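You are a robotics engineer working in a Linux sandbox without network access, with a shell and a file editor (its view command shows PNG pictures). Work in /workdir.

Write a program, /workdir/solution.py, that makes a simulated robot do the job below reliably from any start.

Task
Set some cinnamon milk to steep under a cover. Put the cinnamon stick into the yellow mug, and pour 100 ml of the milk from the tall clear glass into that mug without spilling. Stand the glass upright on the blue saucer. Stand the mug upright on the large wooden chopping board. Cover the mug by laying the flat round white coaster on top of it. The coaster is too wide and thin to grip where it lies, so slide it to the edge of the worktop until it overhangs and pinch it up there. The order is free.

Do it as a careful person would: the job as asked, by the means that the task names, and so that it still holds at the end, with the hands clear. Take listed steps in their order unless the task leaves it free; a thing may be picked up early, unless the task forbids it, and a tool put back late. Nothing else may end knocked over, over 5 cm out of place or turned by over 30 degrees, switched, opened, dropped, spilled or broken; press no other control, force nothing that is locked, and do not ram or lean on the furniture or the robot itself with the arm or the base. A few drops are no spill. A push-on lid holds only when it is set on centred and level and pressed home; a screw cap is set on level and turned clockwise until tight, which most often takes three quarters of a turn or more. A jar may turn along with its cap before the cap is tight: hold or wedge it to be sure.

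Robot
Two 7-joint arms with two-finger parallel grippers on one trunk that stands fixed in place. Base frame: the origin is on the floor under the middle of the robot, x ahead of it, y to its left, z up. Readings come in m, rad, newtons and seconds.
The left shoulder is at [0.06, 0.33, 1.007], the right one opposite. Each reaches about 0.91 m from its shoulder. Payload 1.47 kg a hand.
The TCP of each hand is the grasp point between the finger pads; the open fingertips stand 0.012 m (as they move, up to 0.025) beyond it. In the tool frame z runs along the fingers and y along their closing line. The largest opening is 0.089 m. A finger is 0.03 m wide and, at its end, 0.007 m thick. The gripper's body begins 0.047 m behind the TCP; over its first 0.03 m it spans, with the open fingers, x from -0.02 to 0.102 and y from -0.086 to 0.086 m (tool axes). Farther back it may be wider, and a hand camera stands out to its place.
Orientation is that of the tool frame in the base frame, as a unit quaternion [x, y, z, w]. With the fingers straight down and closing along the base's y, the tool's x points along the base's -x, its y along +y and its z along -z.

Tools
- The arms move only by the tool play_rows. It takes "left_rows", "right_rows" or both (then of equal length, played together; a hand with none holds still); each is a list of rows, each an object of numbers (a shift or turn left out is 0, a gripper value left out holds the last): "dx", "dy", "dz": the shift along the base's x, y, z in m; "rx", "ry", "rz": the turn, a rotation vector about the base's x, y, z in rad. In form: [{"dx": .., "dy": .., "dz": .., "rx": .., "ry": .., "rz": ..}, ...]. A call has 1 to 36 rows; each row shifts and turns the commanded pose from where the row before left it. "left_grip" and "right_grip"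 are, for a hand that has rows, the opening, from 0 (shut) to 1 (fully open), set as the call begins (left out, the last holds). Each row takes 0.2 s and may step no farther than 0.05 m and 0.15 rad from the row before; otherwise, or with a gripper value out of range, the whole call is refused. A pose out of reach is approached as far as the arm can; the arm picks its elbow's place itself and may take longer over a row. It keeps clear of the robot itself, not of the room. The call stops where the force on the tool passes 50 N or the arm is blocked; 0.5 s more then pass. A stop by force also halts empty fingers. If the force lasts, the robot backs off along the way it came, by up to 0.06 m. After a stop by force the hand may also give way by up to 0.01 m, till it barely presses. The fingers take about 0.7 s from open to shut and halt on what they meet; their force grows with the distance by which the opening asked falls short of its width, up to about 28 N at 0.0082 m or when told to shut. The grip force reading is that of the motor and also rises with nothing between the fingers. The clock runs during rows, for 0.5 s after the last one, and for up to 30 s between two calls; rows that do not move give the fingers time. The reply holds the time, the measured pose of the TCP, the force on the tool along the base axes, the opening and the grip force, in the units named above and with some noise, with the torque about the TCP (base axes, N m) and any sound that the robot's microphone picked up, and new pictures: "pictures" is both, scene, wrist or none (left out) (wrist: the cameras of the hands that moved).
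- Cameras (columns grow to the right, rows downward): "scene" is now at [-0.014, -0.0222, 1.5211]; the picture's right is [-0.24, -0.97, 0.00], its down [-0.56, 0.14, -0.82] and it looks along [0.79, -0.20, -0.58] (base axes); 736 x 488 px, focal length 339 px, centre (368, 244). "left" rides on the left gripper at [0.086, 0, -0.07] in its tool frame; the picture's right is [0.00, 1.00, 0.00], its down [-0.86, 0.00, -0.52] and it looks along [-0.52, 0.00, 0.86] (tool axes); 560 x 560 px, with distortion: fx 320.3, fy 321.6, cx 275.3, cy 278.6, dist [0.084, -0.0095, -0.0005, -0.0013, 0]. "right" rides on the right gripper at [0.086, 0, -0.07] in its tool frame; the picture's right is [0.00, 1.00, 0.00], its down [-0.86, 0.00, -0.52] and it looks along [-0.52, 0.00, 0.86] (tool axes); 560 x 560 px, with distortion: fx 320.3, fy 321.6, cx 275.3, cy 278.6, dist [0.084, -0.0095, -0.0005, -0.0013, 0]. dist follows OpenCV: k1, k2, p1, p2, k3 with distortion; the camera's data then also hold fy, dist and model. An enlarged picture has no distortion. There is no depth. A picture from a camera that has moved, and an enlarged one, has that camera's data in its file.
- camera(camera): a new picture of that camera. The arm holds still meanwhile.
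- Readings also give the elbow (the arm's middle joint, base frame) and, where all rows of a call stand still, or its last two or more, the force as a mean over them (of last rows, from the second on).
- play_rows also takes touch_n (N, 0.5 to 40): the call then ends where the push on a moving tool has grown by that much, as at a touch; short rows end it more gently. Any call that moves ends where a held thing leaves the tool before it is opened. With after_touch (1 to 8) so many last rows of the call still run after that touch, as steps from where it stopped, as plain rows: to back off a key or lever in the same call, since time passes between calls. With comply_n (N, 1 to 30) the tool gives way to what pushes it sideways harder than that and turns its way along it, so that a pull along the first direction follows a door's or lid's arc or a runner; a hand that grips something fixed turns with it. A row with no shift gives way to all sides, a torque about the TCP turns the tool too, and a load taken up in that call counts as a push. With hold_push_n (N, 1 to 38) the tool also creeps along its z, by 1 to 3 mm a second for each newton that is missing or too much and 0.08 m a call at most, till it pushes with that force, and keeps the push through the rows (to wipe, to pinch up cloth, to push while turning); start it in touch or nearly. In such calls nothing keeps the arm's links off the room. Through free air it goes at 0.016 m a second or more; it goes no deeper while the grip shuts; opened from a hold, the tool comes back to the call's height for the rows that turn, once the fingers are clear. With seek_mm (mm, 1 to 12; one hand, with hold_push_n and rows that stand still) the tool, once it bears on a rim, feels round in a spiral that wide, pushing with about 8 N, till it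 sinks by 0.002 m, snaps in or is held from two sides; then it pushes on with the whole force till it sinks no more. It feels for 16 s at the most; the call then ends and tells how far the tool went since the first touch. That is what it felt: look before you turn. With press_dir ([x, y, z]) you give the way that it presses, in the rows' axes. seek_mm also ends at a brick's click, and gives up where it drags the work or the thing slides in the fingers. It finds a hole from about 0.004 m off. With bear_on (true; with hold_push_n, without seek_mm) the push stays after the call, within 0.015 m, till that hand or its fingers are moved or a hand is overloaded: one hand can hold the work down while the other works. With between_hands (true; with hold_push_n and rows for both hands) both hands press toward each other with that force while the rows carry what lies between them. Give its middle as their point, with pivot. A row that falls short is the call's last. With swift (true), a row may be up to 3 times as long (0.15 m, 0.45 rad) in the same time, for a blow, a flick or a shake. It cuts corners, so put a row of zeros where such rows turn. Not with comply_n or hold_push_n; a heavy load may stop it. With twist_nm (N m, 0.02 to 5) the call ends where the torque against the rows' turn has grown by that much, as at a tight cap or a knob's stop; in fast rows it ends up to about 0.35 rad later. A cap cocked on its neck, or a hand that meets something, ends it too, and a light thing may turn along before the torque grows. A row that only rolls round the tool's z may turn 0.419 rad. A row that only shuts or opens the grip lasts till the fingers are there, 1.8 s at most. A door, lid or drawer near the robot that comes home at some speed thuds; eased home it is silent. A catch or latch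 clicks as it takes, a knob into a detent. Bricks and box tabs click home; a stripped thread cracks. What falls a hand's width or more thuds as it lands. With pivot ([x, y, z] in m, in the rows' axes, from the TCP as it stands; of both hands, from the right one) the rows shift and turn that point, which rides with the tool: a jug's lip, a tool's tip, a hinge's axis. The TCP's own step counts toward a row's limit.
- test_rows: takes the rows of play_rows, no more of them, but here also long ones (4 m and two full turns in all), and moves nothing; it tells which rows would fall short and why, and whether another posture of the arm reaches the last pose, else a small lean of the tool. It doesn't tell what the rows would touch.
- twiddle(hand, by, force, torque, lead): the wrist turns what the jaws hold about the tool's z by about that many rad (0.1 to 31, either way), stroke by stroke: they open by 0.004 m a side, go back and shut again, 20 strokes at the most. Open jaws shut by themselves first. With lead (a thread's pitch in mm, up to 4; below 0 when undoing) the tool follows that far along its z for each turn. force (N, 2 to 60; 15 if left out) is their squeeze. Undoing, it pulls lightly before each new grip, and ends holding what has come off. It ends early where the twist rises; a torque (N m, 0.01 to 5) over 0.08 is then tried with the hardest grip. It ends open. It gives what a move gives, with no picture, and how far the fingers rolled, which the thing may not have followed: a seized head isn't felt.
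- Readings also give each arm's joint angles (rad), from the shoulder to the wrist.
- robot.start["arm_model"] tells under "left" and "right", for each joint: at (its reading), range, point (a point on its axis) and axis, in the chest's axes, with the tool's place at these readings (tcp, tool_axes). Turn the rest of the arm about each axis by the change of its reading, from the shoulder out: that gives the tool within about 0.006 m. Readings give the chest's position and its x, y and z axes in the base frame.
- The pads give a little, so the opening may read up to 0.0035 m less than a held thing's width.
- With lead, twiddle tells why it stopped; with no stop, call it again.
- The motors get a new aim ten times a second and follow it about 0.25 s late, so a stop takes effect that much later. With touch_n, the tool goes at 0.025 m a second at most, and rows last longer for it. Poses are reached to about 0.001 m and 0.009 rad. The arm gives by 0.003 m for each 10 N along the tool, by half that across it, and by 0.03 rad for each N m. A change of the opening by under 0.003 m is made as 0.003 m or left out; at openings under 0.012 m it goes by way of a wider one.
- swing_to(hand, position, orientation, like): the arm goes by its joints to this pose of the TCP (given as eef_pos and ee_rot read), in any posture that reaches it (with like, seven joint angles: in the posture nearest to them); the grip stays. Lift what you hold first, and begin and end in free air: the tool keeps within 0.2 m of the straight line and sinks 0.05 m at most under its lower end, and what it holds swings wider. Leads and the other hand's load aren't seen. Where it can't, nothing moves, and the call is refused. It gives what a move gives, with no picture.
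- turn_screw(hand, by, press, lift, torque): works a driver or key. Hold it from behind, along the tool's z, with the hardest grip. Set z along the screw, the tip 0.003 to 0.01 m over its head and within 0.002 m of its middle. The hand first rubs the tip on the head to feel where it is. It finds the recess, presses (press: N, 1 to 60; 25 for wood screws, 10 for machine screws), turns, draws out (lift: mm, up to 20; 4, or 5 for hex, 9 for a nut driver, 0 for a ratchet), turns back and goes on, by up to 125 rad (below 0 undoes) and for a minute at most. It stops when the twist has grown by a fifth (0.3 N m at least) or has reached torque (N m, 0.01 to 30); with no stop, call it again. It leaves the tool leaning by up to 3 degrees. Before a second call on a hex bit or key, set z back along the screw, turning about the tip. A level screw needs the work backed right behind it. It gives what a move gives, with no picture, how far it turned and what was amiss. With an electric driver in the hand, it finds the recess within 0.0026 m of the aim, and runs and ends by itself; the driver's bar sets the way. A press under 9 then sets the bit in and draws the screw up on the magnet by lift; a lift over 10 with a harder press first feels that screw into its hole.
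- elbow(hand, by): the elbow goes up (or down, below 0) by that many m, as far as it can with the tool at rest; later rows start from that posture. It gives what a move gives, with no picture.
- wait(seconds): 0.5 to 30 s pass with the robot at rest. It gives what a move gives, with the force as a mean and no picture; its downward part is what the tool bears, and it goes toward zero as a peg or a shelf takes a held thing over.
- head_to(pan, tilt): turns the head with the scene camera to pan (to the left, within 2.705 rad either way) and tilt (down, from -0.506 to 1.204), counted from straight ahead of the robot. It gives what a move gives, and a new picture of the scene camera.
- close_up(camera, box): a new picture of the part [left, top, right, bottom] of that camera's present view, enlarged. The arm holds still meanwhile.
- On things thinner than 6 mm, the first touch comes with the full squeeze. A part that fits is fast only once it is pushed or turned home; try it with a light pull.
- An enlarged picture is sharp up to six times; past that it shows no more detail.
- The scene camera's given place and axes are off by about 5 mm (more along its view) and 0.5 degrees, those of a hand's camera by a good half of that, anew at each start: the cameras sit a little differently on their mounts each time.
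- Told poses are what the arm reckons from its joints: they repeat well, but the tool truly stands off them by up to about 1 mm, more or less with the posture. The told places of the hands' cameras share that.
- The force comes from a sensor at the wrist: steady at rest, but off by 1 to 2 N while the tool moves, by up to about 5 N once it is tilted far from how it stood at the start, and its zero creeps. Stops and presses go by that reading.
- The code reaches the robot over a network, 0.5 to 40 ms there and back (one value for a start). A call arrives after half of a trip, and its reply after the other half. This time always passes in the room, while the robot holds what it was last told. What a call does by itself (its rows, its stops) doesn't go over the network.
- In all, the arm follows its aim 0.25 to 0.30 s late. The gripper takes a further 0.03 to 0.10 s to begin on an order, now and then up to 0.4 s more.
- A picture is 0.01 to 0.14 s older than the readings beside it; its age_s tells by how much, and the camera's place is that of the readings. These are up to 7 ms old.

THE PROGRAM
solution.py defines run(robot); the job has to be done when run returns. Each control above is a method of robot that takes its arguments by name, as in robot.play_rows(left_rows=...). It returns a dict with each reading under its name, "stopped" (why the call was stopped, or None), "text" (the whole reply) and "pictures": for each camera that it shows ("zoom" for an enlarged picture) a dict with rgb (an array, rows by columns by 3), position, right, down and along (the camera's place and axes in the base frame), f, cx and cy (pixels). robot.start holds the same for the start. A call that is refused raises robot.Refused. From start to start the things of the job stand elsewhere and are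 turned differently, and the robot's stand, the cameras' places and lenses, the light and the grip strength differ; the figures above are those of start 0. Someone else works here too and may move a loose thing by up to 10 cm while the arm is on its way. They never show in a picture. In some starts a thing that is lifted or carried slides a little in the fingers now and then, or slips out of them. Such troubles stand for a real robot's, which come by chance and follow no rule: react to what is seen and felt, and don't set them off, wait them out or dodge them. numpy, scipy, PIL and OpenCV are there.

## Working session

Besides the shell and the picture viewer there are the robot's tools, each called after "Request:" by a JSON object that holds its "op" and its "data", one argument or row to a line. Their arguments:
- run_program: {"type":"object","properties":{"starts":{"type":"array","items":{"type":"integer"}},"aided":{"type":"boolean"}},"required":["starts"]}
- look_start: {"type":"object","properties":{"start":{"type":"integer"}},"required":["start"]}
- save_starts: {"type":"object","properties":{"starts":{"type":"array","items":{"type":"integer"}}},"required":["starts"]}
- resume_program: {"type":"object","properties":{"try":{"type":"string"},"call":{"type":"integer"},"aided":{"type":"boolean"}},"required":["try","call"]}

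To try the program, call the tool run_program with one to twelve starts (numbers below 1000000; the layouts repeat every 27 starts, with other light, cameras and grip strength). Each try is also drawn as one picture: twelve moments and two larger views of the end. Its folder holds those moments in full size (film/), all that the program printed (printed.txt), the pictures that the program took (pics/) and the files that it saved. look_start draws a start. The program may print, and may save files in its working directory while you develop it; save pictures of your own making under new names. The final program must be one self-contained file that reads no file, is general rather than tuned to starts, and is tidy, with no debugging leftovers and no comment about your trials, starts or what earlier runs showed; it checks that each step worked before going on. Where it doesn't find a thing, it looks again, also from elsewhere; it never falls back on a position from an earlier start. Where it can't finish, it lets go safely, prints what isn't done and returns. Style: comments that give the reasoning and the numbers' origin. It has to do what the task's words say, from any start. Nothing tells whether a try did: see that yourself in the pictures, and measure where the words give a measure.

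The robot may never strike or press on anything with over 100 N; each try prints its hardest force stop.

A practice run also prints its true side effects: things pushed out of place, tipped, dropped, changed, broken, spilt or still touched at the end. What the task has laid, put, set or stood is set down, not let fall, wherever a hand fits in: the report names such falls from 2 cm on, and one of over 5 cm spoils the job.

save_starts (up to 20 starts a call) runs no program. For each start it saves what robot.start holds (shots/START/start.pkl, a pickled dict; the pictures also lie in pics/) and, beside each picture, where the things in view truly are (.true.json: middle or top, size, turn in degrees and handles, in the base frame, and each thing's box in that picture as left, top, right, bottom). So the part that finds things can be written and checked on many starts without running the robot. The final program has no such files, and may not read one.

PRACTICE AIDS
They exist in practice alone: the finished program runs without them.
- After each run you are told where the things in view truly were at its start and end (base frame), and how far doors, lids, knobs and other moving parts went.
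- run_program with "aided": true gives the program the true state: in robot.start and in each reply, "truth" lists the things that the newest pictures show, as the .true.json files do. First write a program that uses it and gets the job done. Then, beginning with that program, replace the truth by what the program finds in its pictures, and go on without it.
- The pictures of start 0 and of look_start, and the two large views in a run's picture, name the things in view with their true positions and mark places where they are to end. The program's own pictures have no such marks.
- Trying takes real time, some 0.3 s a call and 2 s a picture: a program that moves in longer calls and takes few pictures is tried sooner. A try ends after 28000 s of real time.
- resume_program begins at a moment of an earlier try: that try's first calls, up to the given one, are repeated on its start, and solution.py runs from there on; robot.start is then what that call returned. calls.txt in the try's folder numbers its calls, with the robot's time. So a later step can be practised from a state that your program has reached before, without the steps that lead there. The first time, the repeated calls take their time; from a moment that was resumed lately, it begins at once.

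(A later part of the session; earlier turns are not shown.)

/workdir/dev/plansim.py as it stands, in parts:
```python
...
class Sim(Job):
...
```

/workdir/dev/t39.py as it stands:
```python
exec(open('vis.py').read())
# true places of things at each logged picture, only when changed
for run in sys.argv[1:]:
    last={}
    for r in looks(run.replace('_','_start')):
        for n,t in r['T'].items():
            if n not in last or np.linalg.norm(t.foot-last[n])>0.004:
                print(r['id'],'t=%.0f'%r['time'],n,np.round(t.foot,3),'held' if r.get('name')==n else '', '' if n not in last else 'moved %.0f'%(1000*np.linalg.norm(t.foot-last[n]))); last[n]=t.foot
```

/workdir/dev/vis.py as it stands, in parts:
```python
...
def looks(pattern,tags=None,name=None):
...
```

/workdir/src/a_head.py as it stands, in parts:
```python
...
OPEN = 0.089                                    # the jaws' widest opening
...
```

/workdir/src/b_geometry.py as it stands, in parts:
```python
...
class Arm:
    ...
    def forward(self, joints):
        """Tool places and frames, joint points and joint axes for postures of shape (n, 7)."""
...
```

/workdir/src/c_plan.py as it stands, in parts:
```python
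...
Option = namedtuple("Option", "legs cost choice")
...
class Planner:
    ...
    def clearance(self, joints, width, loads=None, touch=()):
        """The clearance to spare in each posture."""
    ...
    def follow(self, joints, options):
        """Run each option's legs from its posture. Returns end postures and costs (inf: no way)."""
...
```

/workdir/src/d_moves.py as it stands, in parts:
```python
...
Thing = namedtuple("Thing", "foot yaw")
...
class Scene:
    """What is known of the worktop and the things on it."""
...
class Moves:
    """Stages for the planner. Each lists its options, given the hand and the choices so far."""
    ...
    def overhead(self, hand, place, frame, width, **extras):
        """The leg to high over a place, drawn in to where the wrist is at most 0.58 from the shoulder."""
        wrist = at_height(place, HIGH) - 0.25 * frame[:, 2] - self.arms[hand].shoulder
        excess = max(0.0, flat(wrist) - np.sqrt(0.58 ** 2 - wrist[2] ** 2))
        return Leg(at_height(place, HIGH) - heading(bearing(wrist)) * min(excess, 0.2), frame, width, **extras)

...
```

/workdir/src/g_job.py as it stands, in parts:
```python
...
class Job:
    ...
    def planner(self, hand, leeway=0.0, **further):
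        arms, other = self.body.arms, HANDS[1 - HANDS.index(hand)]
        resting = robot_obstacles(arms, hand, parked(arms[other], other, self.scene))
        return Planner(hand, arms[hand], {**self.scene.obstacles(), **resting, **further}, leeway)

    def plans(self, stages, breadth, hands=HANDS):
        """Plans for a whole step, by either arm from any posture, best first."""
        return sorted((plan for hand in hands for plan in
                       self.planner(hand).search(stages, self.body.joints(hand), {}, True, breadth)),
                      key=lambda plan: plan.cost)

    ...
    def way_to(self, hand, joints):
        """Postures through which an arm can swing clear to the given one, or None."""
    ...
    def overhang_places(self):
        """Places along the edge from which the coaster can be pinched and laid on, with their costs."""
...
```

```bash
cd /workdir; cat src/f_body.py src/e4_eyes.py; ls runs/034_start116; cat runs/034_start116/calls.txt | cut -c1-170 | sed -n 60,140p
```

```text
# ---------------------------------------------------------------------------------------------
# Driving the robot
# ---------------------------------------------------------------------------------------------

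# The most that a row of 0.2 s shifts and turns; the robot allows 0.05 m and 0.15 rad.
BRISK, CAREFUL = (0.04, 0.14), (0.022, 0.08)


class Body:
    """The robot's controls, with its newest readings kept."""

    def __init__(self, robot):
        self.robot, self.readings = robot, robot.start
        self.arms = {hand: Arm(robot.start, hand) for hand in HANDS}
        self.trail = []             # the legs gone through since a thing was last gripped

    def call(self, control, **arguments):
        try:
            reply = getattr(self.robot, control)(**arguments)
        except self.robot.Refused as refusal:
            raise Trouble(f"{control} was refused: {refusal}") from refusal
        if "left_eef_pos" in reply:
            self.readings = reply
        return reply

    def pose(self, hand):
        return (np.array(self.readings[hand + "_eef_pos"]),
                Rotation.from_quat(self.readings[hand + "_ee_rot"]).as_matrix())

    def joints(self, hand):
        return np.array(self.readings[hand + "_joint angles"])

    def width(self, hand):
        return self.readings[hand + "_gripper_width"]

    def play(self, hand, steps, **extras):
        """Play rows of (shift, turn), 36 to a call. Returns why they stopped, or None."""
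        rows = [dict(zip(("dx", "dy", "dz", "rx", "ry", "rz"), map(float, step))) for step in steps]
        for first in range(0, len(rows), 36):
            reply = self.call("play_rows", **{hand + "_rows": rows[first:first + 36]}, **extras)
            if reply["stopped"]:
                return reply["stopped"]
        return None

    def steps_through(self, hand, legs, pace, eased):
        place, frame = self.pose(hand)
        steps = []
        for leg in legs:
            whole = np.r_[leg.place - place, turn_between(frame, leg.frame)]
            size = max(np.linalg.norm(whole[:3]) / pace[0], np.linalg.norm(whole[3:]) / pace[1])
            # An eased leg follows half a cosine, whose top speed is pi / 2 times its mean.
            marks = np.linspace(0, 1, int(size * (np.pi / 2 if eased else 1)) + 2)
            steps += list(np.outer(np.diff((1 - np.cos(np.pi * marks)) / 2 if eased else marks), whole))
            place, frame = leg.place, leg.frame
        return steps

    def move(self, hand, legs, pace=BRISK, eased=True):
        """Go through the legs and make sure of having arrived."""
        # The arm trails its aim by 0.3 s, so a still row lets the last reading catch up.
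        stopped = self.play(hand, self.steps_through(hand, legs, pace, eased) + [np.zeros(6)])
        place, frame = self.pose(hand)
        if stopped:
            raise Trouble(f"the {hand} arm was stopped: {stopped}")
        if (np.linalg.norm(place - legs[-1].place) > 0.006
                or np.linalg.norm(turn_between(frame, legs[-1].frame)) > 3 * DEG):
            raise Trouble(f"the {hand} arm fell short")
        self.trail += legs

    def feel(self, hand, legs, force, step=0.005):
        """Creep through the legs until the force on the tool changes. Returns whether it did."""
        stopped = self.play(hand, self.steps_through(hand, legs, (step, 0.04), False), touch_n=force)
        if stopped and "as much as was asked" not in stopped:
            raise Trouble(f"the {hand} arm was stopped: {stopped}")
        return bool(stopped)

    def shifted(self, hand, shift):
        place, frame = self.pose(hand)
        return Leg(place + shift, frame, self.width(hand))

    def grip(self, hand, opening):
        """Set the jaws and return their width once they have come to rest."""
        self.play(hand, np.zeros((5, 6)), **{hand + "_grip": float(np.clip(opening / OPEN, 0, 1))})
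        return self.width(hand)

    def swing(self, hand, joints, stride=1.4):
        """Go to a posture, in strides short enough that the robot keeps to the line that was checked."""
        start = self.joints(hand)
        for posture in np.linspace(start, joints, int(np.abs(joints - start).max() / stride) + 2)[1:]:
            place, frame, _, _ = self.arms[hand].forward(posture[None])
            try:
                reply = self.call("swing_to", hand=hand, position=place[0].tolist(), like=posture.tolist(),
                                  orientation=Rotation.from_matrix(frame[0]).as_quat().tolist())
            except Trouble:
                # The robot refuses a stride on which the tool would stray far from a straight line.
                if stride < 0.4:
                    raise
                return self.swing(hand, joints, stride / 2)
            if reply["stopped"]:
                raise Trouble(f"the {hand} arm was stopped: {reply['stopped']}")

    def picture(self, camera):
        return self.call("camera", camera=camera)["pictures"][camera]


# ---------------------------------------------------------------------------------------------
# Looking
# ---------------------------------------------------------------------------------------------

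# "doubt" is how far off the place that was seen may be.
Sighting = namedtuple("Sighting", "thing score doubt")


class Eyes:
    """Takes pictures and keeps the scene up to date with them."""

    def __init__(self, body):
        self.body, self.mounts, self.doubts = body, {}, {}
        self.shifts = {hand: (0.0, np.zeros(3)) for hand in HANDS}     # best fit so far, its shift
        pictures = body.readings["pictures"]
        for hand in HANDS:
            place, frame = body.pose(hand)
            self.mounts[hand] = {axis: pictures[hand][axis] @ frame for axis in ("right", "down", "along")}
            self.mounts[hand]["position"] = (pictures[hand]["position"] - place) @ frame
        self.scene = self.find_worktop(pictures["scene"])

    def find_worktop(self, picture):
        """The head sees the worktop's white front face, so the outline is that face's lower edge."""
        for pan in (0.0, 0.7, -0.7, None):
            facing, edge, length = front_edge(View(picture), TOP - TOP_THICKNESS,
                                              Patch((0.5, 0.0), 0.0, (0.5, 0.9), 0.005),
                                              np.arange(-70, 71) * DEG)
            trace("edge", facing / DEG, edge, length)
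            if length > 0.3:
                return Scene(facing, edge)
            if pan is not None:
                picture = self.body.call("head_to", pan=pan, tilt=0.8)["pictures"]["scene"]
        raise Trouble("the worktop's edge is not to be seen")

    # ----- taking pictures -----

    def calibrated(self, hand):
        return self.shifts[hand][0] > 0.5

    def hand_views(self, hand):
        """A new picture of a hand's camera, as views in the base's frame and in the tool's."""
        picture, width = self.body.picture(hand), self.body.width(hand)
        mounted = {**picture, **self.mounts[hand]}
        # The camera's told place strays from the tool's by 0.003, and it is the tool that has to
        # meet the things, so the camera is placed by its mount on the tool.
        place, frame = self.body.pose(hand)
        picture = {**picture, **{key: frame @ vector for key, vector in self.mounts[hand].items()}}
        picture["position"] += place
        if width > OPEN - 0.002 and self.shifts[hand][0] < 0.7:
            shift, fit = camera_shift(View(mounted))
            trace("shift", hand, shift, fit)
            if fit > max(self.shifts[hand][0], 0.4):
                self.shifts[hand] = fit, shift
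        view, near = View(picture, self.shifts[hand][1]), View(mounted, self.shifts[hand][1])
        # The gripper's white body fills the picture from 37 degrees under its middle.
        near.clear[int(near.centre[1] + near.focal[1] * np.tan(37 * DEG)):] = 0
        view.clear = near.clear.copy()
        for side in (-1, 1):
            view.clear *= 1 - near.silhouette(np.array(
                [(x, side * (width / 2 + out), fingertip(width) + z) for x in (-0.017, 0.017)
                 for out, z in ((0.0, 0.001), (0.008, 0.001), (0.0, -0.07), (0.035, -0.07))]))
        view.error = (0.001 if self.calibrated(hand) else 0.005), 0.006
        return view, near

    def face(self, point):
        """Turn the head to a point of the worktop, and return its picture."""
        way = at_height(point, TOP) - HEAD
        tilt = min(np.arctan2(-way[2], flat(way)), 1.2)
        return self.body.call("head_to", pan=bearing(way), tilt=tilt)["pictures"]["scene"]

    def head_views(self, patch):
        """The head's picture toward a patch of the worktop, whole and enlarged."""
        whole = View(self.face(patch.middle))
        # In the whole picture the robot's white arms would pass for the worktop.
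        for hand, arm in self.body.arms.items():
            place, _, points, axes = arm.forward(self.body.joints(hand)[None])
            centres, radii = arm_spheres(arm, points, axes)
            chain = np.vstack([points[0, :6], place])
            whole.hide(spheres(centres[0, 3:], radii[3:] + 0.01))
            whole.hide(spheres(np.linspace(chain[:-1], chain[1:], 5), 0.07))
        pixels = whole.project(patch.points[::5, ::5] + UP * (TOP + 0.04)).reshape(-1, 2)
        box = np.clip([pixels.min(0), pixels.max(0)], 0, whole.rgb.shape[1::-1]).astype(int)
        enlarged = self.body.call("close_up", camera="scene", box=box.ravel().tolist())["pictures"]["zoom"]
        return whole, View(enlarged)

    # ----- reading them -----

    def handicap(self, view, name, patch, z):
        """What is taken off a thing's score in each cell of a patch, if it is to rest at a height."""
        scene = self.scene
        # Nothing rests with its middle before the edge, or could be reached 0.52 behind it.
        ruled_out = np.abs(patch.points @ scene.inward - scene.edge - 0.255) > 0.265
        ruled_out |= ~scene.within_ends(patch.points, -0.02) | (scene.ground(name, patch.points) != z)
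        # The mouth of the mug or the glass passes for a wider ring that lies further down.
        for other in ("mug", "glass"):
            if name in ("coaster", "glass") and name != other and scene.knows(other) and z < TOP + 0.05:
                ray = scene.things[other].foot + UP * FINDERS[other].height - view.position
                ghost = view.position + ray * (z + FINDERS[name].height - view.position[2]) / ray[2]
                ruled_out |= flat(patch.points - ghost) < 0.02
        if name not in scene.things:
            return 1.0 * ruled_out
        return ruled_out + 0.08 * ramp(flat(patch.points - scene.things[name].foot), 0, 0.1)

    def sight(self, view, name, middle, half_sizes, finder=None):
        """The best candidate for a thing on a patch of the worktop, or None if there is none to believe."""
        scene, finder = self.scene, finder or FINDERS[name]
        patch, known = Patch(middle, scene.facing, half_sizes, finder.cell), scene.things.get(name)
        (place, yaw, score), z = max(
            ((finder.find(view, patch, z, self.handicap(view, name, patch, z), known and known.yaw), z)
             for z in np.unique(scene.ground(name, patch.points))), key=lambda found: found[0][2])
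        way = at_height(place, z + finder.height) - view.position
        distance = np.linalg.norm(way)
        doubt = (view.error[0] + view.error[1] * distance) * distance / max(-way[2], 1e-3)
        trace("  sight", name, score, doubt, place, z)
        if score < finder.least:
            return None
        unmoved = known and flat(place - known.foot) < finder.slack
        return Sighting(known if unmoved else Thing(at_height(place, z), yaw), score, doubt)

    def sight_near(self, view, name, finder=None):
        """Someone may have moved a thing by 0.10 since it was last seen."""
        reach = 0.11 + (0.25 if name == "board" else 0.08)
        return self.sight(view, name, self.scene.things[name].foot, (reach, reach), finder)

    def adopt(self, name, sighting):
        """Take a sighting over, unless it only agrees with a much sharper one. Returns the change."""
        known, doubt = self.scene.things.get(name), self.doubts.get(name, 1.0)
        change = flat(sighting.thing.foot - known.foot) if known else 1.0
        self.scene.missing.discard(name)
        if sighting.doubt > 1.5 * doubt and change < 1.5 * (sighting.doubt + doubt):
            return 0.0
        self.scene.things[name], self.doubts[name] = sighting.thing, sighting.doubt
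        return change

    def expect(self, name, thing):
        """Note where the robot itself has put a thing, until a look tells better."""
        self.scene.things[name], self.doubts[name] = thing, 0.01

    def take_in(self, view, names, anywhere=()):
        """Update the things that clearly show in a hand's view, and return their names.

        Those listed as "anywhere" are looked for all over the view, the others near their places.
        """
        scene, seen = self.scene, set()
        for name in names:
            if name in anywhere:
                aim = view.position + view.axes[2] * (TOP - view.position[2]) / view.axes[2, 2]
                sighting = self.sight(view, name, aim + scene.inward * (0.24 - scene.depth(aim)),
                                      (0.45, 0.6) if name == "board" else (0.33, 0.4))
            elif view.shows(view.project(scene.things[name].foot[None] + UP * FINDERS[name].height)):
                sighting = self.sight_near(view, name)
            else:
                continue
            excess = sighting.score - FINDERS[name].least if sighting else 0.0
            if excess < 0.08 or sighting.doubt > 0.02 or name == "board" and corners_in(view, sighting.thing) < 3:
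                continue
            # A thing that is partly hidden scores less, and its place may be off by 0.017.
            self.adopt(name, sighting._replace(doubt=sighting.doubt + 0.012 * ramp(excess, 0.4, 0.15)))
            seen.add(name)
        if "mug" in seen and stick_shows_in(view, scene.things["mug"].foot):
            scene.spice()
            seen.add("stick")
        if "coaster" in seen and scene.covered():
            seen |= {"mug"}
        return seen

    def refine_edge(self, view, near):
        """From over the worktop, its outline is the top's own edge, and sharper than the head saw it."""
        scene = self.scene
        if scene.depth(view.position) > 0.02:
            patch = Patch(near - scene.inward * scene.depth(near), scene.facing, (0.03, 0.22), 0.002)
            _, edge, length = front_edge(view, TOP, patch, [scene.facing])
            trace("  edge", edge, length)
            if length > 0.06:
                scene.edge = edge

    # ----- what the job asks for -----

    def survey(self):
        """Look along the whole worktop with the head. Returns the names of the things that are seen."""
        scene, seen = self.scene, set()
        tiles = [scene.spot(along, 0.22) for along in (-0.6, -0.2, 0.2, 0.6)]
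        views = [self.head_views(Patch(tile, scene.facing, (0.28, 0.29), 0.01)) for tile in tiles]
        scene.middle = worktop_middle([whole for whole, _ in views],
                                      Patch(scene.spot(0.0, 0.0), scene.facing, (0.045, 1.2), 0.01))
        trace("middle", scene.middle)
        for name in FINDERS:
            sightings = [self.sight(whole, name, scene.spot(scene.middle, 0.25), (0.3, TOP_WIDTH / 2))
                         if name == "board" else self.sight(enlarged, name, tile, (0.3, 0.3))
                         for tile, (whole, enlarged) in zip(tiles, views)]
            if any(sightings) and not (name == "stick" and scene.spiced):
                self.adopt(name, max(filter(None, sightings), key=lambda sighting: sighting.score))
                seen.add(name)
        self.face(scene.spot(scene.middle, 0.2))
        return seen

    def look_round(self, hand, wanted=()):
        """Take in all that an empty hand's camera shows; the wanted things may be anywhere."""
        view, _ = self.hand_views(hand)
        return self.take_in(view, [name for name in FINDERS if name in wanted or name in self.scene.things], wanted)

    def hide_held(self, view, near, hand, name, grip):
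        """Leave out what is behind the held mug or the milk, and trust less what is behind glass."""
        def behind(radius, heights):
            ring = circle(radius, 0.0, 16)
            hull = np.vstack([ring, ring + np.outer(np.broadcast_to(heights, 16), UP)])
            return near.silhouette(hull @ grip.frame.T + grip.foot)

        if name == "mug":
            view.clear *= 1 - behind(MUG_RADIUS, MUG_HEIGHT)
        elif name == "glass":
            # The milk stays level as the glass tips; 0.008 allows for 20 ml more than is reckoned.
            up = (self.body.pose(hand)[1] @ grip.frame)[2]
            levels = level_of(self.scene.milk) + 0.008 - circle(GLASS_BORE[0], 0.0, 16) @ up / up[2]
            view.clear *= 1 - behind(GLASS_BORE[1], np.clip(levels, 0.0, GLASS_HEIGHT))
            view.clear *= 1 - 0.3 * behind(GLASS_RADIUS + 0.001, GLASS_HEIGHT)

    def look_at(self, hand, name, held=None):
        """Look for a thing near its place, with the head if the hand's camera does not show it.

        Returns by how much its place has changed, or None if neither camera shows it. "held" is
        the name of what the hand holds and the grip on it.
        """
        scene, finder = self.scene, PAST_HELD.get((held and held[0], name), FINDERS[name])
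        view, near = self.hand_views(hand)
        if held:
            self.hide_held(view, near, hand, *held)
        sighting = self.sight_near(view, name, finder)
        if not sighting:
            foot, reach = scene.things[name].foot, 0.36 if name == "board" else 0.19
            sighting = self.sight_near(self.head_views(Patch(foot, 0.0, (reach, reach), 0.01))[1], name)
        change = sighting and self.adopt(name, sighting)
        if name == "coaster":
            self.refine_edge(view, scene.things[name].foot)
        if not held:
            self.take_in(view, [other for other in FINDERS if other != name and other in scene.things])
            if name == "mug" and stick_shows_in(view, scene.things["mug"].foot):
                scene.spice()
        return change

    def gauge(self, hand):
        """Measure the milk in the glass that stands before a hand. Returns whether it showed."""
        scene = self.scene
        volume, match = milk_in_glass(self.hand_views(hand)[0], scene.things["glass"].foot)
        trace("gauge", volume, match)
        # The milk's edge matches by 0.55 or more, other lines in the glass by 0.45 at most.
        if match > 0.48:
            scene.filled, scene.milk = scene.filled or volume, volume
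        return match > 0.48

    def seat(self, hand, name, grip):
        """How a held vessel sits in the fingers, or None if its rim does not show."""
        seated, share = seat_in_fingers(self.hand_views(hand)[1], name, grip)
        trace("  seat", name, share, (seated.foot - grip.foot) @ grip.frame, turn_between(grip.frame, seated.frame)[1] / DEG)
        return seated if share > 0.3 else None
calls.txt
film
film.png
looks.pkl
pics
printed.txt
solution.py
trace.txt
60 115.2 s play_rows
61 118.0 s play_rows
62 125.3 s play_rows
63 125.3 s camera
64 126.5 s play_rows
65 131.7 s play_rows
66 133.5 s play_rows
67 135.5 s play_rows
68 135.6 s camera
69 137.2 s play_rows
70 151.0 s play_rows
71 153.1 s swing_to
72 155.0 s swing_to
73 157.0 s swing_to
74 159.1 s swing_to
75 159.2 s camera
76 163.6 s play_rows
77 163.6 s camera
78 163.9 s camera
79 165.7 s play_rows
80 169.9 s play_rows
81 170.9 s play_rows
82 172.9 s play_rows
83 172.9 s camera
84 174.3 s play_rows
85 174.3 s camera
86 182.8 s play_rows
87 190.6 s play_rows
88 198.4 s play_rows
89 202.6 s play_rows
90 202.6 s camera
91 202.8 s camera
92 208.4 s play_rows
93 208.5 s camera
94 208.8 s camera
95 215.8 s play_rows
96 217.2 s play_rows
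97 221.7 s wait
98 229.5 s play_rows
99 230.9 s play_rows
100 230.9 s camera
101 239.0 s play_rows
102 246.8 s play_rows
103 251.6 s play_rows
104 253.1 s wait
105 253.2 s camera
106 259.0 s play_rows
107 259.1 s camera
108 259.3 s camera
109 260.8 s play_rows
110 263.3 s play_rows
111 265.3 s play_rows
112 267.5 s play_rows
113 268.7 s play_rows
114 268.7 s camera
115 269.2 s camera
116 271.3 s play_rows
117 276.1 s swing_to
118 278.2 s play_rows
119 283.2 s play_rows
120 285.2 s swing_to
121 287.0 s swing_to
122 288.5 s swing_to
123 290.3 s head_to
124 290.4 s close_up
125 291.8 s head_to
126 291.8 s close_up
127 293.3 s head_to
128 293.4 s close_up
129 294.7 s head_to
130 294.8 s close_up
131 302.0 s head_to
132 303.7 s play_rows
133 306.6 s swing_to
134 306.7 s camera
135 311.7 s play_rows
136 314.2 s swing_to
137 314.2 s camera
138 317.8 s play_rows
139 318.9 s swing_to
140 318.9 s camera
```

```bash
cd /workdir; cat runs/034_start116/printed.txt; cd dev; python t39.py 034_116 | head -60; cat logger.py; ls ../runs/034_start116/film ../runs/034_start116/pics
```

```text
Trouble: the left arm was stopped: stopped (left hand): the force on the tool passed its limit at 50 N (the readings are from after the stop); the commanded pose is now the measured one.
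Not done: the glass is not on the saucer; the mug is not covered.
034_116:1 t=11 stick [0.689 0.166 0.91 ]  
034_116:1 t=11 mug [0.712 0.312 0.91 ]  
034_116:1 t=11 saucer [0.547 0.577 0.91 ]  
034_116:1 t=11 board [ 0.715 -0.085  0.91 ]  
034_116:1 t=11 coaster [0.582 0.248 0.91 ]  
034_116:3 t=12 glass [0.709 0.621 0.91 ]  
034_116:16 t=68 mug [0.712 0.312 0.93 ] held moved 20
034_116:17 t=86 mug [ 0.618 -0.034  0.946] held moved 359
034_116:19 t=95 mug [ 0.616 -0.033  0.928]  moved 18
034_116:22 t=125 stick [ 0.628 -0.039  1.097] held moved 284
034_116:23 t=136 stick [ 0.628 -0.04   0.969]  moved 128
034_116:28 t=174 glass [0.709 0.621 0.93 ] held moved 20
034_116:29 t=203 glass [0.686 0.03  0.955] held moved 592
034_116:31 t=208 glass [0.68  0.023 0.972] held moved 19
034_116:33 t=231 glass [0.687 0.03  0.954] held moved 21
034_116:34 t=253 glass [0.577 0.465 0.945] held moved 449
034_116:35 t=259 glass [0.548 0.576 0.945] held moved 115
034_116:37 t=269 glass [0.548 0.574 0.916]  moved 29
034_116:39 t=290 glass [0.511 0.598 0.883]  moved 55
034_116:39 t=290 saucer [0.524 0.632 0.91 ]  moved 60
034_116:61 t=399 coaster [0.502 0.25  0.91 ]  moved 80


# ---- development only: log every picture with the program's state, and the truth if aided
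import pickle, traceback, time as _time
NAMES={'board':'large chopping board','mug':'yellow mug','glass':'tall glass','saucer':'saucer','coaster':'coaster','stick':'cinnamon stick'}
_call=Body.call; _job=[]
def _logged(s,control,**kw):
    r=_call(s,control,**kw)
    for cam,p in (r.get('pictures') or {}).items():
        pic=dict(p); pic['rgb']=cv2.imencode('.png',p['rgb'])[1]; j=_job[0] if _job else None
        st=[f.name for f in traceback.extract_stack()]
        rec=dict(tag=[n for n in st if n in('look_round','look_at','seat','gauge','survey','find_worktop')][-1],stack=st[st.index('run')+1:-2],cam=cam,pic=pic,truth=r.get('truth'),time=s.readings['time_s'],
                 poses={h:s.pose(h) for h in HANDS},widths={h:s.width(h) for h in HANDS},joints={h:s.joints(h) for h in HANDS})
        if j: rec.update(prior={n:tuple(t) for n,t in j.scene.things.items()},edge=(j.scene.facing,j.scene.edge),shifts=dict(j.eyes.shifts),doubts=dict(j.eyes.doubts),
                         name=j.held and j.held.name,grip=j.held and tuple(j.held.choice['grip']))
        with open('looks.pkl','ab') as f: pickle.dump(rec,f)
        _logged.n+=1; trace('PIC',_logged.n,cam,'/'.join(rec['stack'][2:]),'t=%.1f'%rec['time'])
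    return r
_logged.n=0; Body.call=_logged
def run(robot):
    j=Job(robot); _job.append(j); j.do()
    trace('END',j.body.readings['time_s'],'cpu',_time.process_time(),{n:np.round(t.foot,4).tolist() for n,t in j.scene.things.items()})
../runs/034_start116/film:
00_0s.png
01_14s.png
02_52s.png
03_84s.png
04_108s.png
05_151s.png
06_229s.png
07_290s.png
08_302s.png
09_376s.png
10_417s.png
11_479s.png

../runs/034_start116/pics:
000_left.json
000_left.png
000_right.json
000_right.png
000_scene.json
000_scene.png
006_scene.json
006_scene.png
007_zoom.json
007_zoom.png
008_scene.json
008_scene.png
009_zoom.json
009_zoom.png
010_scene.json
010_scene.png
011_zoom.json
011_zoom.png
012_scene.json
012_scene.png
013_zoom.json
013_zoom.png
014_scene.json
014_scene.png
017_left.json
017_left.png
022_right.json
022_right.png
026_right.json
026_right.png
034_left.json
034_left.png
037_left.json
037_left.png
043_left.json
043_left.png
045_left.json
045_left.png
051_left.json
051_left.png
052_left.json
052_left.png
060_left.json
060_left.png
066_left.json
066_left.png
069_left.json
069_left.png
078_left.json
078_left.png
084_left.json
084_left.png
093_left.json
093_left.png
095_left.json
095_left.png
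096_left.json
096_left.png
102_left.json
102_left.png
104_left.json
104_left.png
111_left.json
111_left.png
112_left.json
112_left.png
114_left.json
114_left.png
115_left.json
115_left.png
123_left.json
123_left.png
129_left.json
129_left.png
131_left.json
131_left.png
132_left.json
132_left.png
139_left.json
139_left.png
140_left.json
140_left.png
149_scene.json
149_scene.png
150_zoom.json
150_zoom.png
151_scene.json
151_scene.png
152_zoom.json
152_zoom.png
153_scene.json
153_scene.png
154_zoom.json
154_zoom.png
155_scene.json
155_scene.png
156_zoom.json
156_zoom.png
157_scene.json
157_scene.png
160_left.json
160_left.png
163_left.json
163_left.png
167_left.json
167_left.png
170_left.json
170_left.png
173_left.json
173_left.png
176_left.json
176_left.png
182_right.json
182_right.png
186_left.json
186_left.png
189_left.json
189_left.png
194_right.json
194_right.png
197_right.json
197_right.png
202_left.json
202_left.png
204_left.json
204_left.png
212_left.json
212_left.png
215_scene.json
215_scene.png
216_zoom.json
216_zoom.png
217_scene.json
217_scene.png
218_zoom.json
218_zoom.png
219_scene.json
219_scene.png
220_zoom.json
220_zoom.png
221_scene.json
221_scene.png
222_zoom.json
222_zoom.png
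223_scene.json
223_scene.png
226_left.json
226_left.png
229_left.json
229_left.png
232_left.json
232_left.png
235_left.json
235_left.png
239_left.json
239_left.png
242_left.json
242_left.png
246_right.json
246_right.png
250_left.json
250_left.png
254_left.json
254_left.png
258_right.json
258_right.png
261_right.json
261_right.png
```

View /workdir/runs/034_start116/film.png

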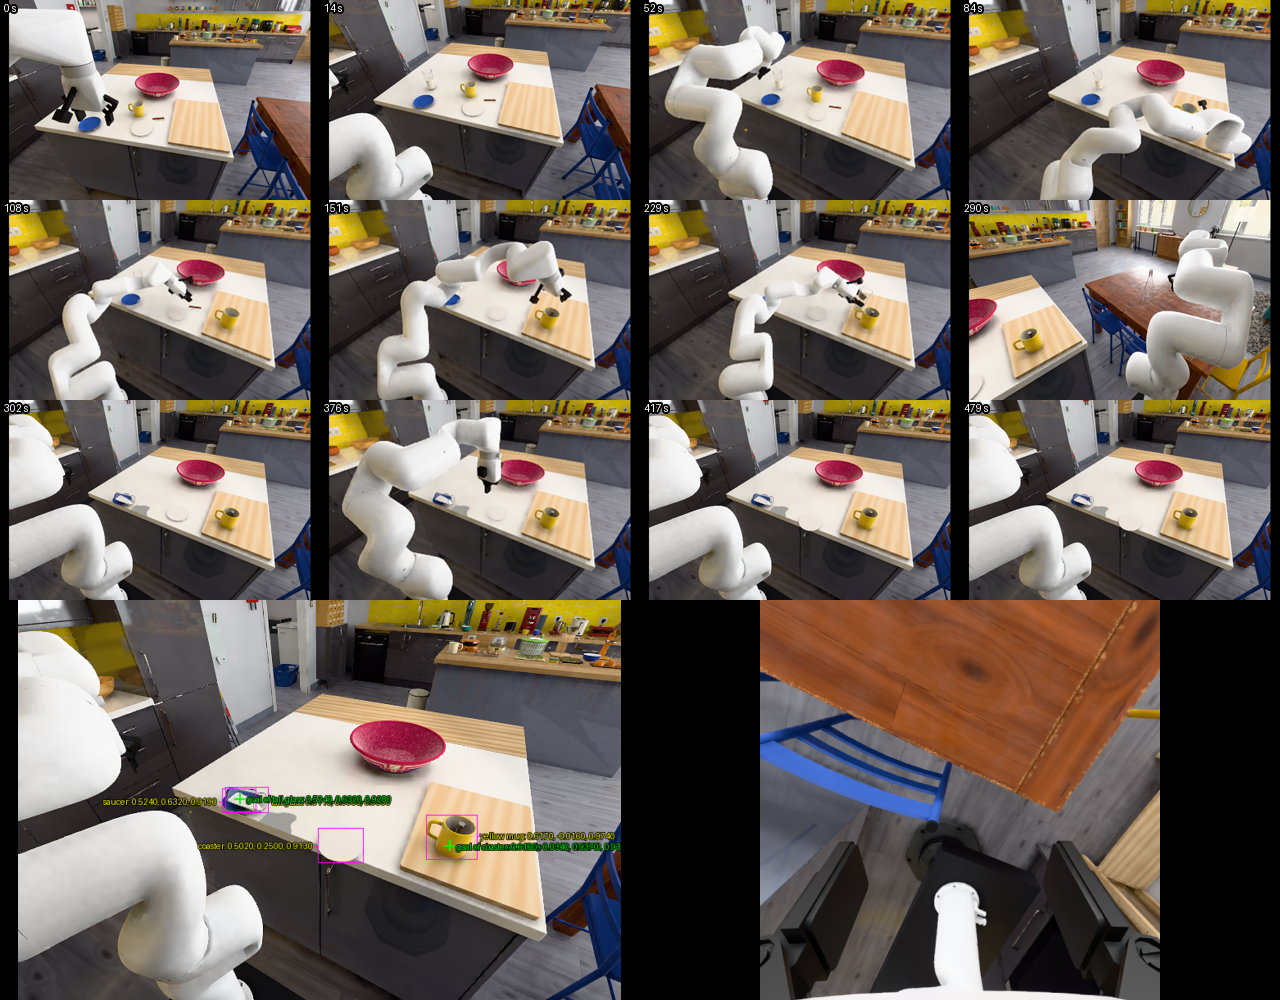

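```bash
cd /workdir/dev; cat t39.py | head -40; cat plansim.py | head -80; grep -n "" ../runs/034_start116/trace.txt | grep -v "  sight" | sed -n 55,100p | cut -c1-200
```

```text
exec(open('vis.py').read())
# true places of things at each logged picture, only when changed
for run in sys.argv[1:]:
    last={}
    for r in looks(run.replace('_','_start')):
        for n,t in r['T'].items():
            if n not in last or np.linalg.norm(t.foot-last[n])>0.004:
                print(r['id'],'t=%.0f'%r['time'],n,np.round(t.foot,3),'held' if r.get('name')==n else '', '' if n not in last else 'moved %.0f'%(1000*np.linalg.norm(t.foot-last[n]))); last[n]=t.foot
# offline: the job's planning with perfect eyes; one thing may be moved just before it is used
exec(open('/workdir/dev/vis.py').read())
for f in('f_body.py','g_job.py'): exec(compile(open('/workdir/src/'+f).read(),f,'exec'))
class FB:
    def __init__(s,st): s.arms={h:Arm(st,h) for h in HANDS}; s.readings={'time_s':0}
    def joints(s,h): return s.q[h]
class Sim(Job):
    def __init__(s,lay,seed):
        st=pickle.load(open(f'/workdir/shots/{lay}/start.pkl','rb')); s.body=FB(st); s.scene,T=true_scene(lay); s.scene.things=dict(T); s.scene.edge+=0.01
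        s.moves=Moves(s.scene,s.body.arms); s.body.q={h:parked(s.body.arms[h],h,s.scene) for h in HANDS}; s.tried=[]; s.log=[]; s.scene.filled=s.scene.milk=160; s.held=None
        s.rng=np.random.default_rng(seed*100+lay); s.target=None if seed==0 else ['mug','glass','stick','coaster','saucer','mug2'][(seed+lay)%6]; s.home=dict(T)
    def shove(s,name,key=None):
        if s.target!=(key or name): return
        s.target=None; sc=s.scene; t=sc.things[name]
        r={'mug':0.041,'glass':0.032,'stick':0.02,'coaster':0.066,'saucer':0.065}[name]
        others=[p for n,p in sc.obstacles().items() if n in sc.things and n!=name and not(n=='board' and key)]
        for _ in range(200):
            p=t.foot+heading(s.rng.uniform(0,7))*s.rng.uniform(0.05,0.1)
            pts=[p]+([p+heading(t.yaw)*0.035] if name=='mug' else [p+heading(t.yaw)*0.03,p-heading(t.yaw)*0.03] if name=='stick' else [])
            if sc.depth(p)>r and sc.depth(p)<0.42 and gaps(others,np.array(pts)[None]+UP*0.003,0.0).min()>r+0.01 and (not key or sc.on_board(p,0.045)):
                sc.things[name]=Thing(p,t.yaw); s.log.append('MOVE %s %s'%(name,np.round(p-t.foot,2)[:2])); return
    def plan(s,label,stages):
        for b in(30,150):
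            P=s.plans(stages,b)
            for p in P:
                if s.way_to(p.hand,p.first): s.log.append("%s %s%.1f%s%s"%(label,p.hand[0],p.cost,"*"*(b>30),"@%.0f"%(p.choice["pitch"]/DEG) if label=="mug" else "")); return p
        s.log.append(label+' NONE'); raise NoWay()
    def vessel(s,label,name,later):
        p=s.plan(label,[partial(s.moves.reach_vessel,name),partial(s.moves.take_vessel,name)]+later)
        s.scene.things[name]=Thing(p.choice['foot'],p.choice['azimuth']+p.choice['handle'])
    def mug_to_board(s): s.shove('mug'); s.vessel('mug','mug',s.put_stages('mug',s.moves.board_spots()))
    def glass_to_saucer(s): s.vessel('glass','glass',s.put_stages('glass',s.moves.saucer_spots()))
    def set_aside(s,name,spots): s.vessel('aside-'+name,name,s.put_stages(name,spots))
    def pour_milk(s):
        s.shove('glass'); s.shove('saucer'); s.shove('mug','mug2')
        s.vessel('pour','glass',[s.moves.bring_glass,s.moves.tip_glass]+s.put_stages('glass',s.moves.saucer_spots())); s.scene.milk=60
    def stick_to_mug(s): s.shove('stick'); s.plan('stick',[s.moves.reach_stick,s.moves.take_stick,s.moves.bring_stick,s.moves.put_stick]); s.scene.spice()
    def slide_coaster(s):
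        s.shove('coaster'); p=s.plan('slide',[s.moves.reach_coaster,partial(s.moves.slide_coaster,s.overhang_places())]); s.scene.things['coaster']=Thing(p.choice['foot'],0)
    def cover_mug(s): s.plan('cover',s.cover_stages()); s.scene.things['coaster']=Thing(s.scene.things['mug'].foot+UP*MUG_HEIGHT,0)
    def go(s):
        n=0
        while n<12 and s.advance(): n+=1
        return ('OK  ' if not s.lacks() else 'FAIL')+' '+' | '.join(s.log)
if __name__=='__main__':
    for a in sys.argv[1:]:
        lay,seed=map(int,a.split(':')); t=time.time(); print(a,Sim(lay,seed).go(),'%.0fs'%(time.time()-t),flush=True)
111:convey glass False 202.6 [-0.2, -0.7, -3.7] 24.3
112:PIC 29 left advance/pour_milk/convey/unshifted/secure/regard/seat/hand_views t=202.6
113:  seat glass 0.6149 [-0.0005 -0.     -0.0001] 0.0
114:PIC 30 left advance/pour_milk/moved/look_at/hand_views t=202.6
116:PIC 31 left advance/pour_milk/pour/unshifted/secure/regard/seat/hand_views t=208.4
117:  seat glass 0.6551 [0.0005 0.     0.0001] 0.0
118:PIC 32 left advance/pour_milk/pour/moved/look_at/hand_views t=208.4
120:tilt 77.4624 77.2656
121:tilt 78.9624 79.2902 keep 47.106 slant -45.0
122:PIC 33 left advance/pour_milk/secure/regard/seat/hand_views t=230.9
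123:  seat glass 0.5875 [-0.0001 -0.      0.    ] 0.0
124:convey glass False 251.6 [0.0, -1.0, -3.2] 24.1
125:PIC 34 left advance/pour_milk/deliver/convey/secure/regard/seat/hand_views t=253.1
126:  seat glass 0.6794 [0.0006 0.     0.0003] 0.0
127:convey glass False 259.0 [0.1, -0.5, -3.0] 24.6
128:PIC 35 left advance/pour_milk/deliver/convey/secure/regard/seat/hand_views t=259.0
129:  seat glass 0.7319 [-0.0001 -0.     -0.0002] 0.0
130:PIC 36 left advance/pour_milk/deliver/moved/look_at/hand_views t=259.0
132:stood glass [-0.0007 -0.0006  0.0011] [0.6, -0.4, -0.3]
133:PIC 37 left advance/pour_milk/deliver/stand/find/look_at/hand_views t=268.7
137:PIC 38 left advance/pour_milk/deliver/stand/gauge/gauge/hand_views t=268.7
138:gauge 47.3425 0.8226
139:STEP slide_coaster 271.3
140:TROUBLE Trouble('the left arm was stopped: stopped (left hand): the force on the tool passed its limit at 50 N (the readings are from after the stop); the commanded pose is now the measured one') 
141:PIC 39 scene survey/survey/head_views t=290.3
142:PIC 40 zoom survey/survey t=290.3
143:PIC 41 scene survey/survey/head_views t=291.8
144:PIC 42 zoom survey/survey t=291.8
145:PIC 43 scene survey/survey/head_views t=293.3
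146:PIC 44 zoom survey/survey t=293.3
147:PIC 45 scene survey/survey/head_views t=294.7
148:PIC 46 zoom survey/survey t=294.7
149:middle 0.355
174:PIC 47 scene survey/survey t=302.0
175:begin left 0.1035 [-0.5277  0.1093  0.8348  1.7018  0.8259  0.8022 -1.2311] 1
176:PIC 48 left survey/look_out/look_round/hand_views t=306.6
182:begin left 0.083 [-1.0813 -0.6202 -0.0523  2.3161  0.9154  1.097  -1.3828] 1
183:PIC 49 left survey/look_out/look_round/hand_views t=314.2
187:begin left 0.0451 [-0.9857 -0.6354 -0.056   2.3255  0.9117  1.107  -1.383 ] 1
188:PIC 50 left survey/look_out/look_round/hand_views t=318.9
192:begin left 0.0481 [-0.8316 -0.6062 -0.049   2.3072  0.9188  1.088  -1.3826] 1
193:PIC 51 left survey/look_out/look_round/hand_views t=322.3
197:begin left 0.0624 [-1.6257 -0.6872  1.0983  2.0474  1.2429  0.6712 -0.8109] 1
198:PIC 52 left survey/look_out/look_round/hand_views t=327.0
200:begin left 0.0807 [-0.8777 -0.6852  0.3021  2.3002  1.1518  1.4015 -1.5325] 1
201:PIC 53 left survey/look_out/look_round/hand_views t=331.1
```

```bash
cd /workdir/dev; cat vis.py; cat > t60.py <<'EOF'
exec(open('/workdir/dev/vis.py').read())
for f in('f_body.py','g_job.py'): exec(compile(open('/workdir/src/'+f).read(),f,'exec'))
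R=looks('034_start116')
np.set_printoptions(precision=3,suppress=True,linewidth=160)
for k in (36,37,38):
    r=R[k]; print(r['id'],r['time'],r['joints']['left'],r['poses']['left'][0],r['poses']['left'][1][:,2], r['prior'])
EOF
python t60.py
```

```text
import sys,pickle,glob,time,numpy as np
import os
files=['a_head.py','b_geometry.py','c_plan.py','d_moves.py']+sorted(f for f in os.listdir('/workdir/src') if f.startswith('e') and f.endswith('.py'))
for f in files: exec(compile(open('/workdir/src/'+f).read(),'/workdir/src/'+f,'exec'))
np.set_printoptions(precision=4,suppress=True,linewidth=170)
def trace(*a): pass
NAMES={'board':'large chopping board','mug':'yellow mug','glass':'tall glass','saucer':'saucer','coaster':'coaster','stick':'cinnamon stick'}
def true_things(truth):
    out={}
    for t in truth or []:
        for n,k in NAMES.items():
            if t['name']==k:
                y=np.radians(t['yaw'])
                if n=='board': c=at_height(t.get('top',t.get('centre')),TOP)
                else:
                    c=np.array(t['centre'],float); c[2]-=t['size'][2]/2
                    if n=='mug': c-=0.0175*heading(y)
                out[n]=Thing(c,y)
    return out
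def looks(pattern,tags=None,name=None):
    for f in sorted(glob.glob('/workdir/runs/'+pattern+'/looks.pkl')):
        with open(f,'rb') as h:
            i=0
            while True:
                try: r=pickle.load(h)
                except EOFError: break
                i+=1
                if (tags and r['tag'] not in tags) or (name and r.get('name')!=name): continue
                r['pic']['rgb']=cv2.imdecode(r['pic']['rgb'],1); r['run']=f.split('/')[-2]; r['id']=r['run'].replace('_start','_')+':%d'%i; r['T']=true_things(r['truth'])
                yield r
def sheet(ims,cols,H,out='/workdir/v/a.png',labels=None):
    o=[]
    for i,im in enumerate(ims):
        im=np.clip(im,0,255).astype(np.uint8)
        if im.ndim==2: im=np.dstack([im]*3)
        s=H/im.shape[0]; im=np.ascontiguousarray(cv2.resize(im,(int(im.shape[1]*s),H),interpolation=cv2.INTER_AREA if s<1 else cv2.INTER_CUBIC)[...,::-1])
        if labels: cv2.putText(im,str(labels[i]),(3,12),0,0.4,(0,0,0),3);cv2.putText(im,str(labels[i]),(3,12),0,0.4,(0,255,255),1)
        o.append(im)
    rows=[np.hstack(o[i:i+cols]) for i in range(0,len(o),cols)]; W=max(r.shape[1] for r in rows)
    cv2.imwrite(out,np.vstack([np.pad(r,((0,0),(0,W-r.shape[1]),(0,0))) for r in rows]))
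L=pickle.load(open('/workdir/dev/layouts.pkl','rb'))
def true_scene(s):
    T=true_things(L[s%27].values()); b=T['board']; sc=Scene(b.yaw,b.foot@heading(b.yaw)-0.25); sc.middle=b.foot@sc.leftward+0.41; return sc,TTraceback (most recent call last):
  File "/workdir/dev/t60.py", line 6, in <module>
    r=R[k]; print(r['id'],r['time'],r['joints']['left'],r['poses']['left'][0],r['poses']['left'][1][:,2], r['prior'])
      ~^^^
TypeError: 'generator' object is not subscriptable
```

```bash
cd /workdir/dev; export OMP_NUM_THREADS=1; cat > t60.py <<'EOF'
exec(open('/workdir/dev/plansim.py').read().split("if __name__")[0])
R=list(looks('034_start116'))
np.set_printoptions(precision=3,suppress=True,linewidth=160)
for k in (36,37,38):
    r=R[k]; print(r['id'],r['time'],r['joints']['left'],r['poses']['left'][0],r['poses']['left'][1][:,2], r['prior'])
r=R[37]
s=Sim(8,0); s.scene=Scene(*r['edge']); s.scene.middle=0.355; s.scene.things={n:Thing(*t) for n,t in r['prior'].items()}; s.moves=Moves(s.scene,s.body.arms)
arm=s.body.arms['left']
q=r['joints']['left']; p,f=r['poses']['left']
print('fk',arm.forward(q[None])[0],p)
leg=s.moves.overhead('left',p,f,OPEN)
print(leg.place)
qs,c=s.planner('left').follow(q[None],[Option([leg],0,{})]); print(qs,c)
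s.body.q['left']=qs[0]
stages=[s.moves.reach_coaster,partial(s.moves.slide_coaster,s.overhang_places())]
P=s.plans(stages,30)
for pl in P[:4]:
    w=s.way_to(pl.hand,pl.first); print(pl.hand,pl.cost,pl.first,w)
pl=P[0]; w=s.way_to(pl.hand,pl.first)
for a,b in zip([qs[0]]+w,w):
    J=np.linspace(a,b,13); pp,ff,pts,_=arm.forward(J)
    for j,x,F,pt,cl in zip(J,pp,ff,pts,s.planner('left').clearance(J,OPEN)): print(j,x,F[:,2],'elbow',pt[3],'wrist',pt[5],round(cl,3))
EOF
python t60.py
```

```text
034_116:37 268.7 [-2.372  1.396  1.71   2.265 -0.353  0.682 -1.107] [0.47  0.617 1.026] [ 0.82  -0.453 -0.349] {'board': (array([ 0.716, -0.083,  0.91 ]), np.float64(0.0)), 'saucer': (array([0.548, 0.575, 0.91 ]), 0.0), 'mug': (array([ 0.616, -0.034,  0.928]), 1.4660765716752369), 'glass': (array([0.548, 0.575, 0.915]), -0.14186550886911503), 'coaster': (array([0.582, 0.249, 0.91 ]), 0.0)}
034_116:38 268.7 [-2.372  1.396  1.71   2.265 -0.353  0.682 -1.107] [0.47  0.617 1.026] [ 0.82  -0.453 -0.349] {'board': (array([ 0.716, -0.083,  0.91 ]), np.float64(0.0)), 'saucer': (array([0.548, 0.575, 0.91 ]), 0.0), 'mug': (array([ 0.616, -0.034,  0.928]), 1.4660765716752369), 'glass': (array([0.548, 0.574, 0.915]), 0.0), 'coaster': (array([0.582, 0.249, 0.91 ]), 0.0)}
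034_116:39 290.3 [-1.112 -0.302 -0.03   1.803 -0.01   1.447  0.012] [0.232 0.715 1.177] [ 0.08   0.176 -0.981] {'board': (array([ 0.716, -0.083,  0.91 ]), np.float64(0.0)), 'saucer': (array([0.548, 0.575, 0.91 ]), 0.0), 'mug': (array([ 0.616, -0.034,  0.928]), 1.4660765716752369), 'glass': (array([0.548, 0.574, 0.915]), 0.0), 'coaster': (array([0.582, 0.249, 0.91 ]), 0.0)}
fk [[0.469 0.617 1.026]] [0.47  0.617 1.026]
[0.47  0.617 1.16 ]
[[-2.327  1.275  1.957  2.075 -0.239  0.838 -0.942]] [0.008]
left 1.5172849477319623 [-0.257 -0.173  0.357  1.658  0.061  1.646 -0.054] None
left 1.5377743388064418 [ 0.169 -0.16  -0.013  1.658 -0.002  1.644  0.002] None
left 1.55425821684457 [ 0.488 -0.168 -0.291  1.658 -0.048  1.645  0.043] None
left 1.558426467266684 [ 0.566 -0.173 -0.358  1.658 -0.06   1.646  0.054] NoneTraceback (most recent call last):
  File "/workdir/dev/t60.py", line 20, in <module>
    for a,b in zip([qs[0]]+w,w):
                   ~~~~~~~^~
TypeError: can only concatenate list (not "NoneType") to list
```

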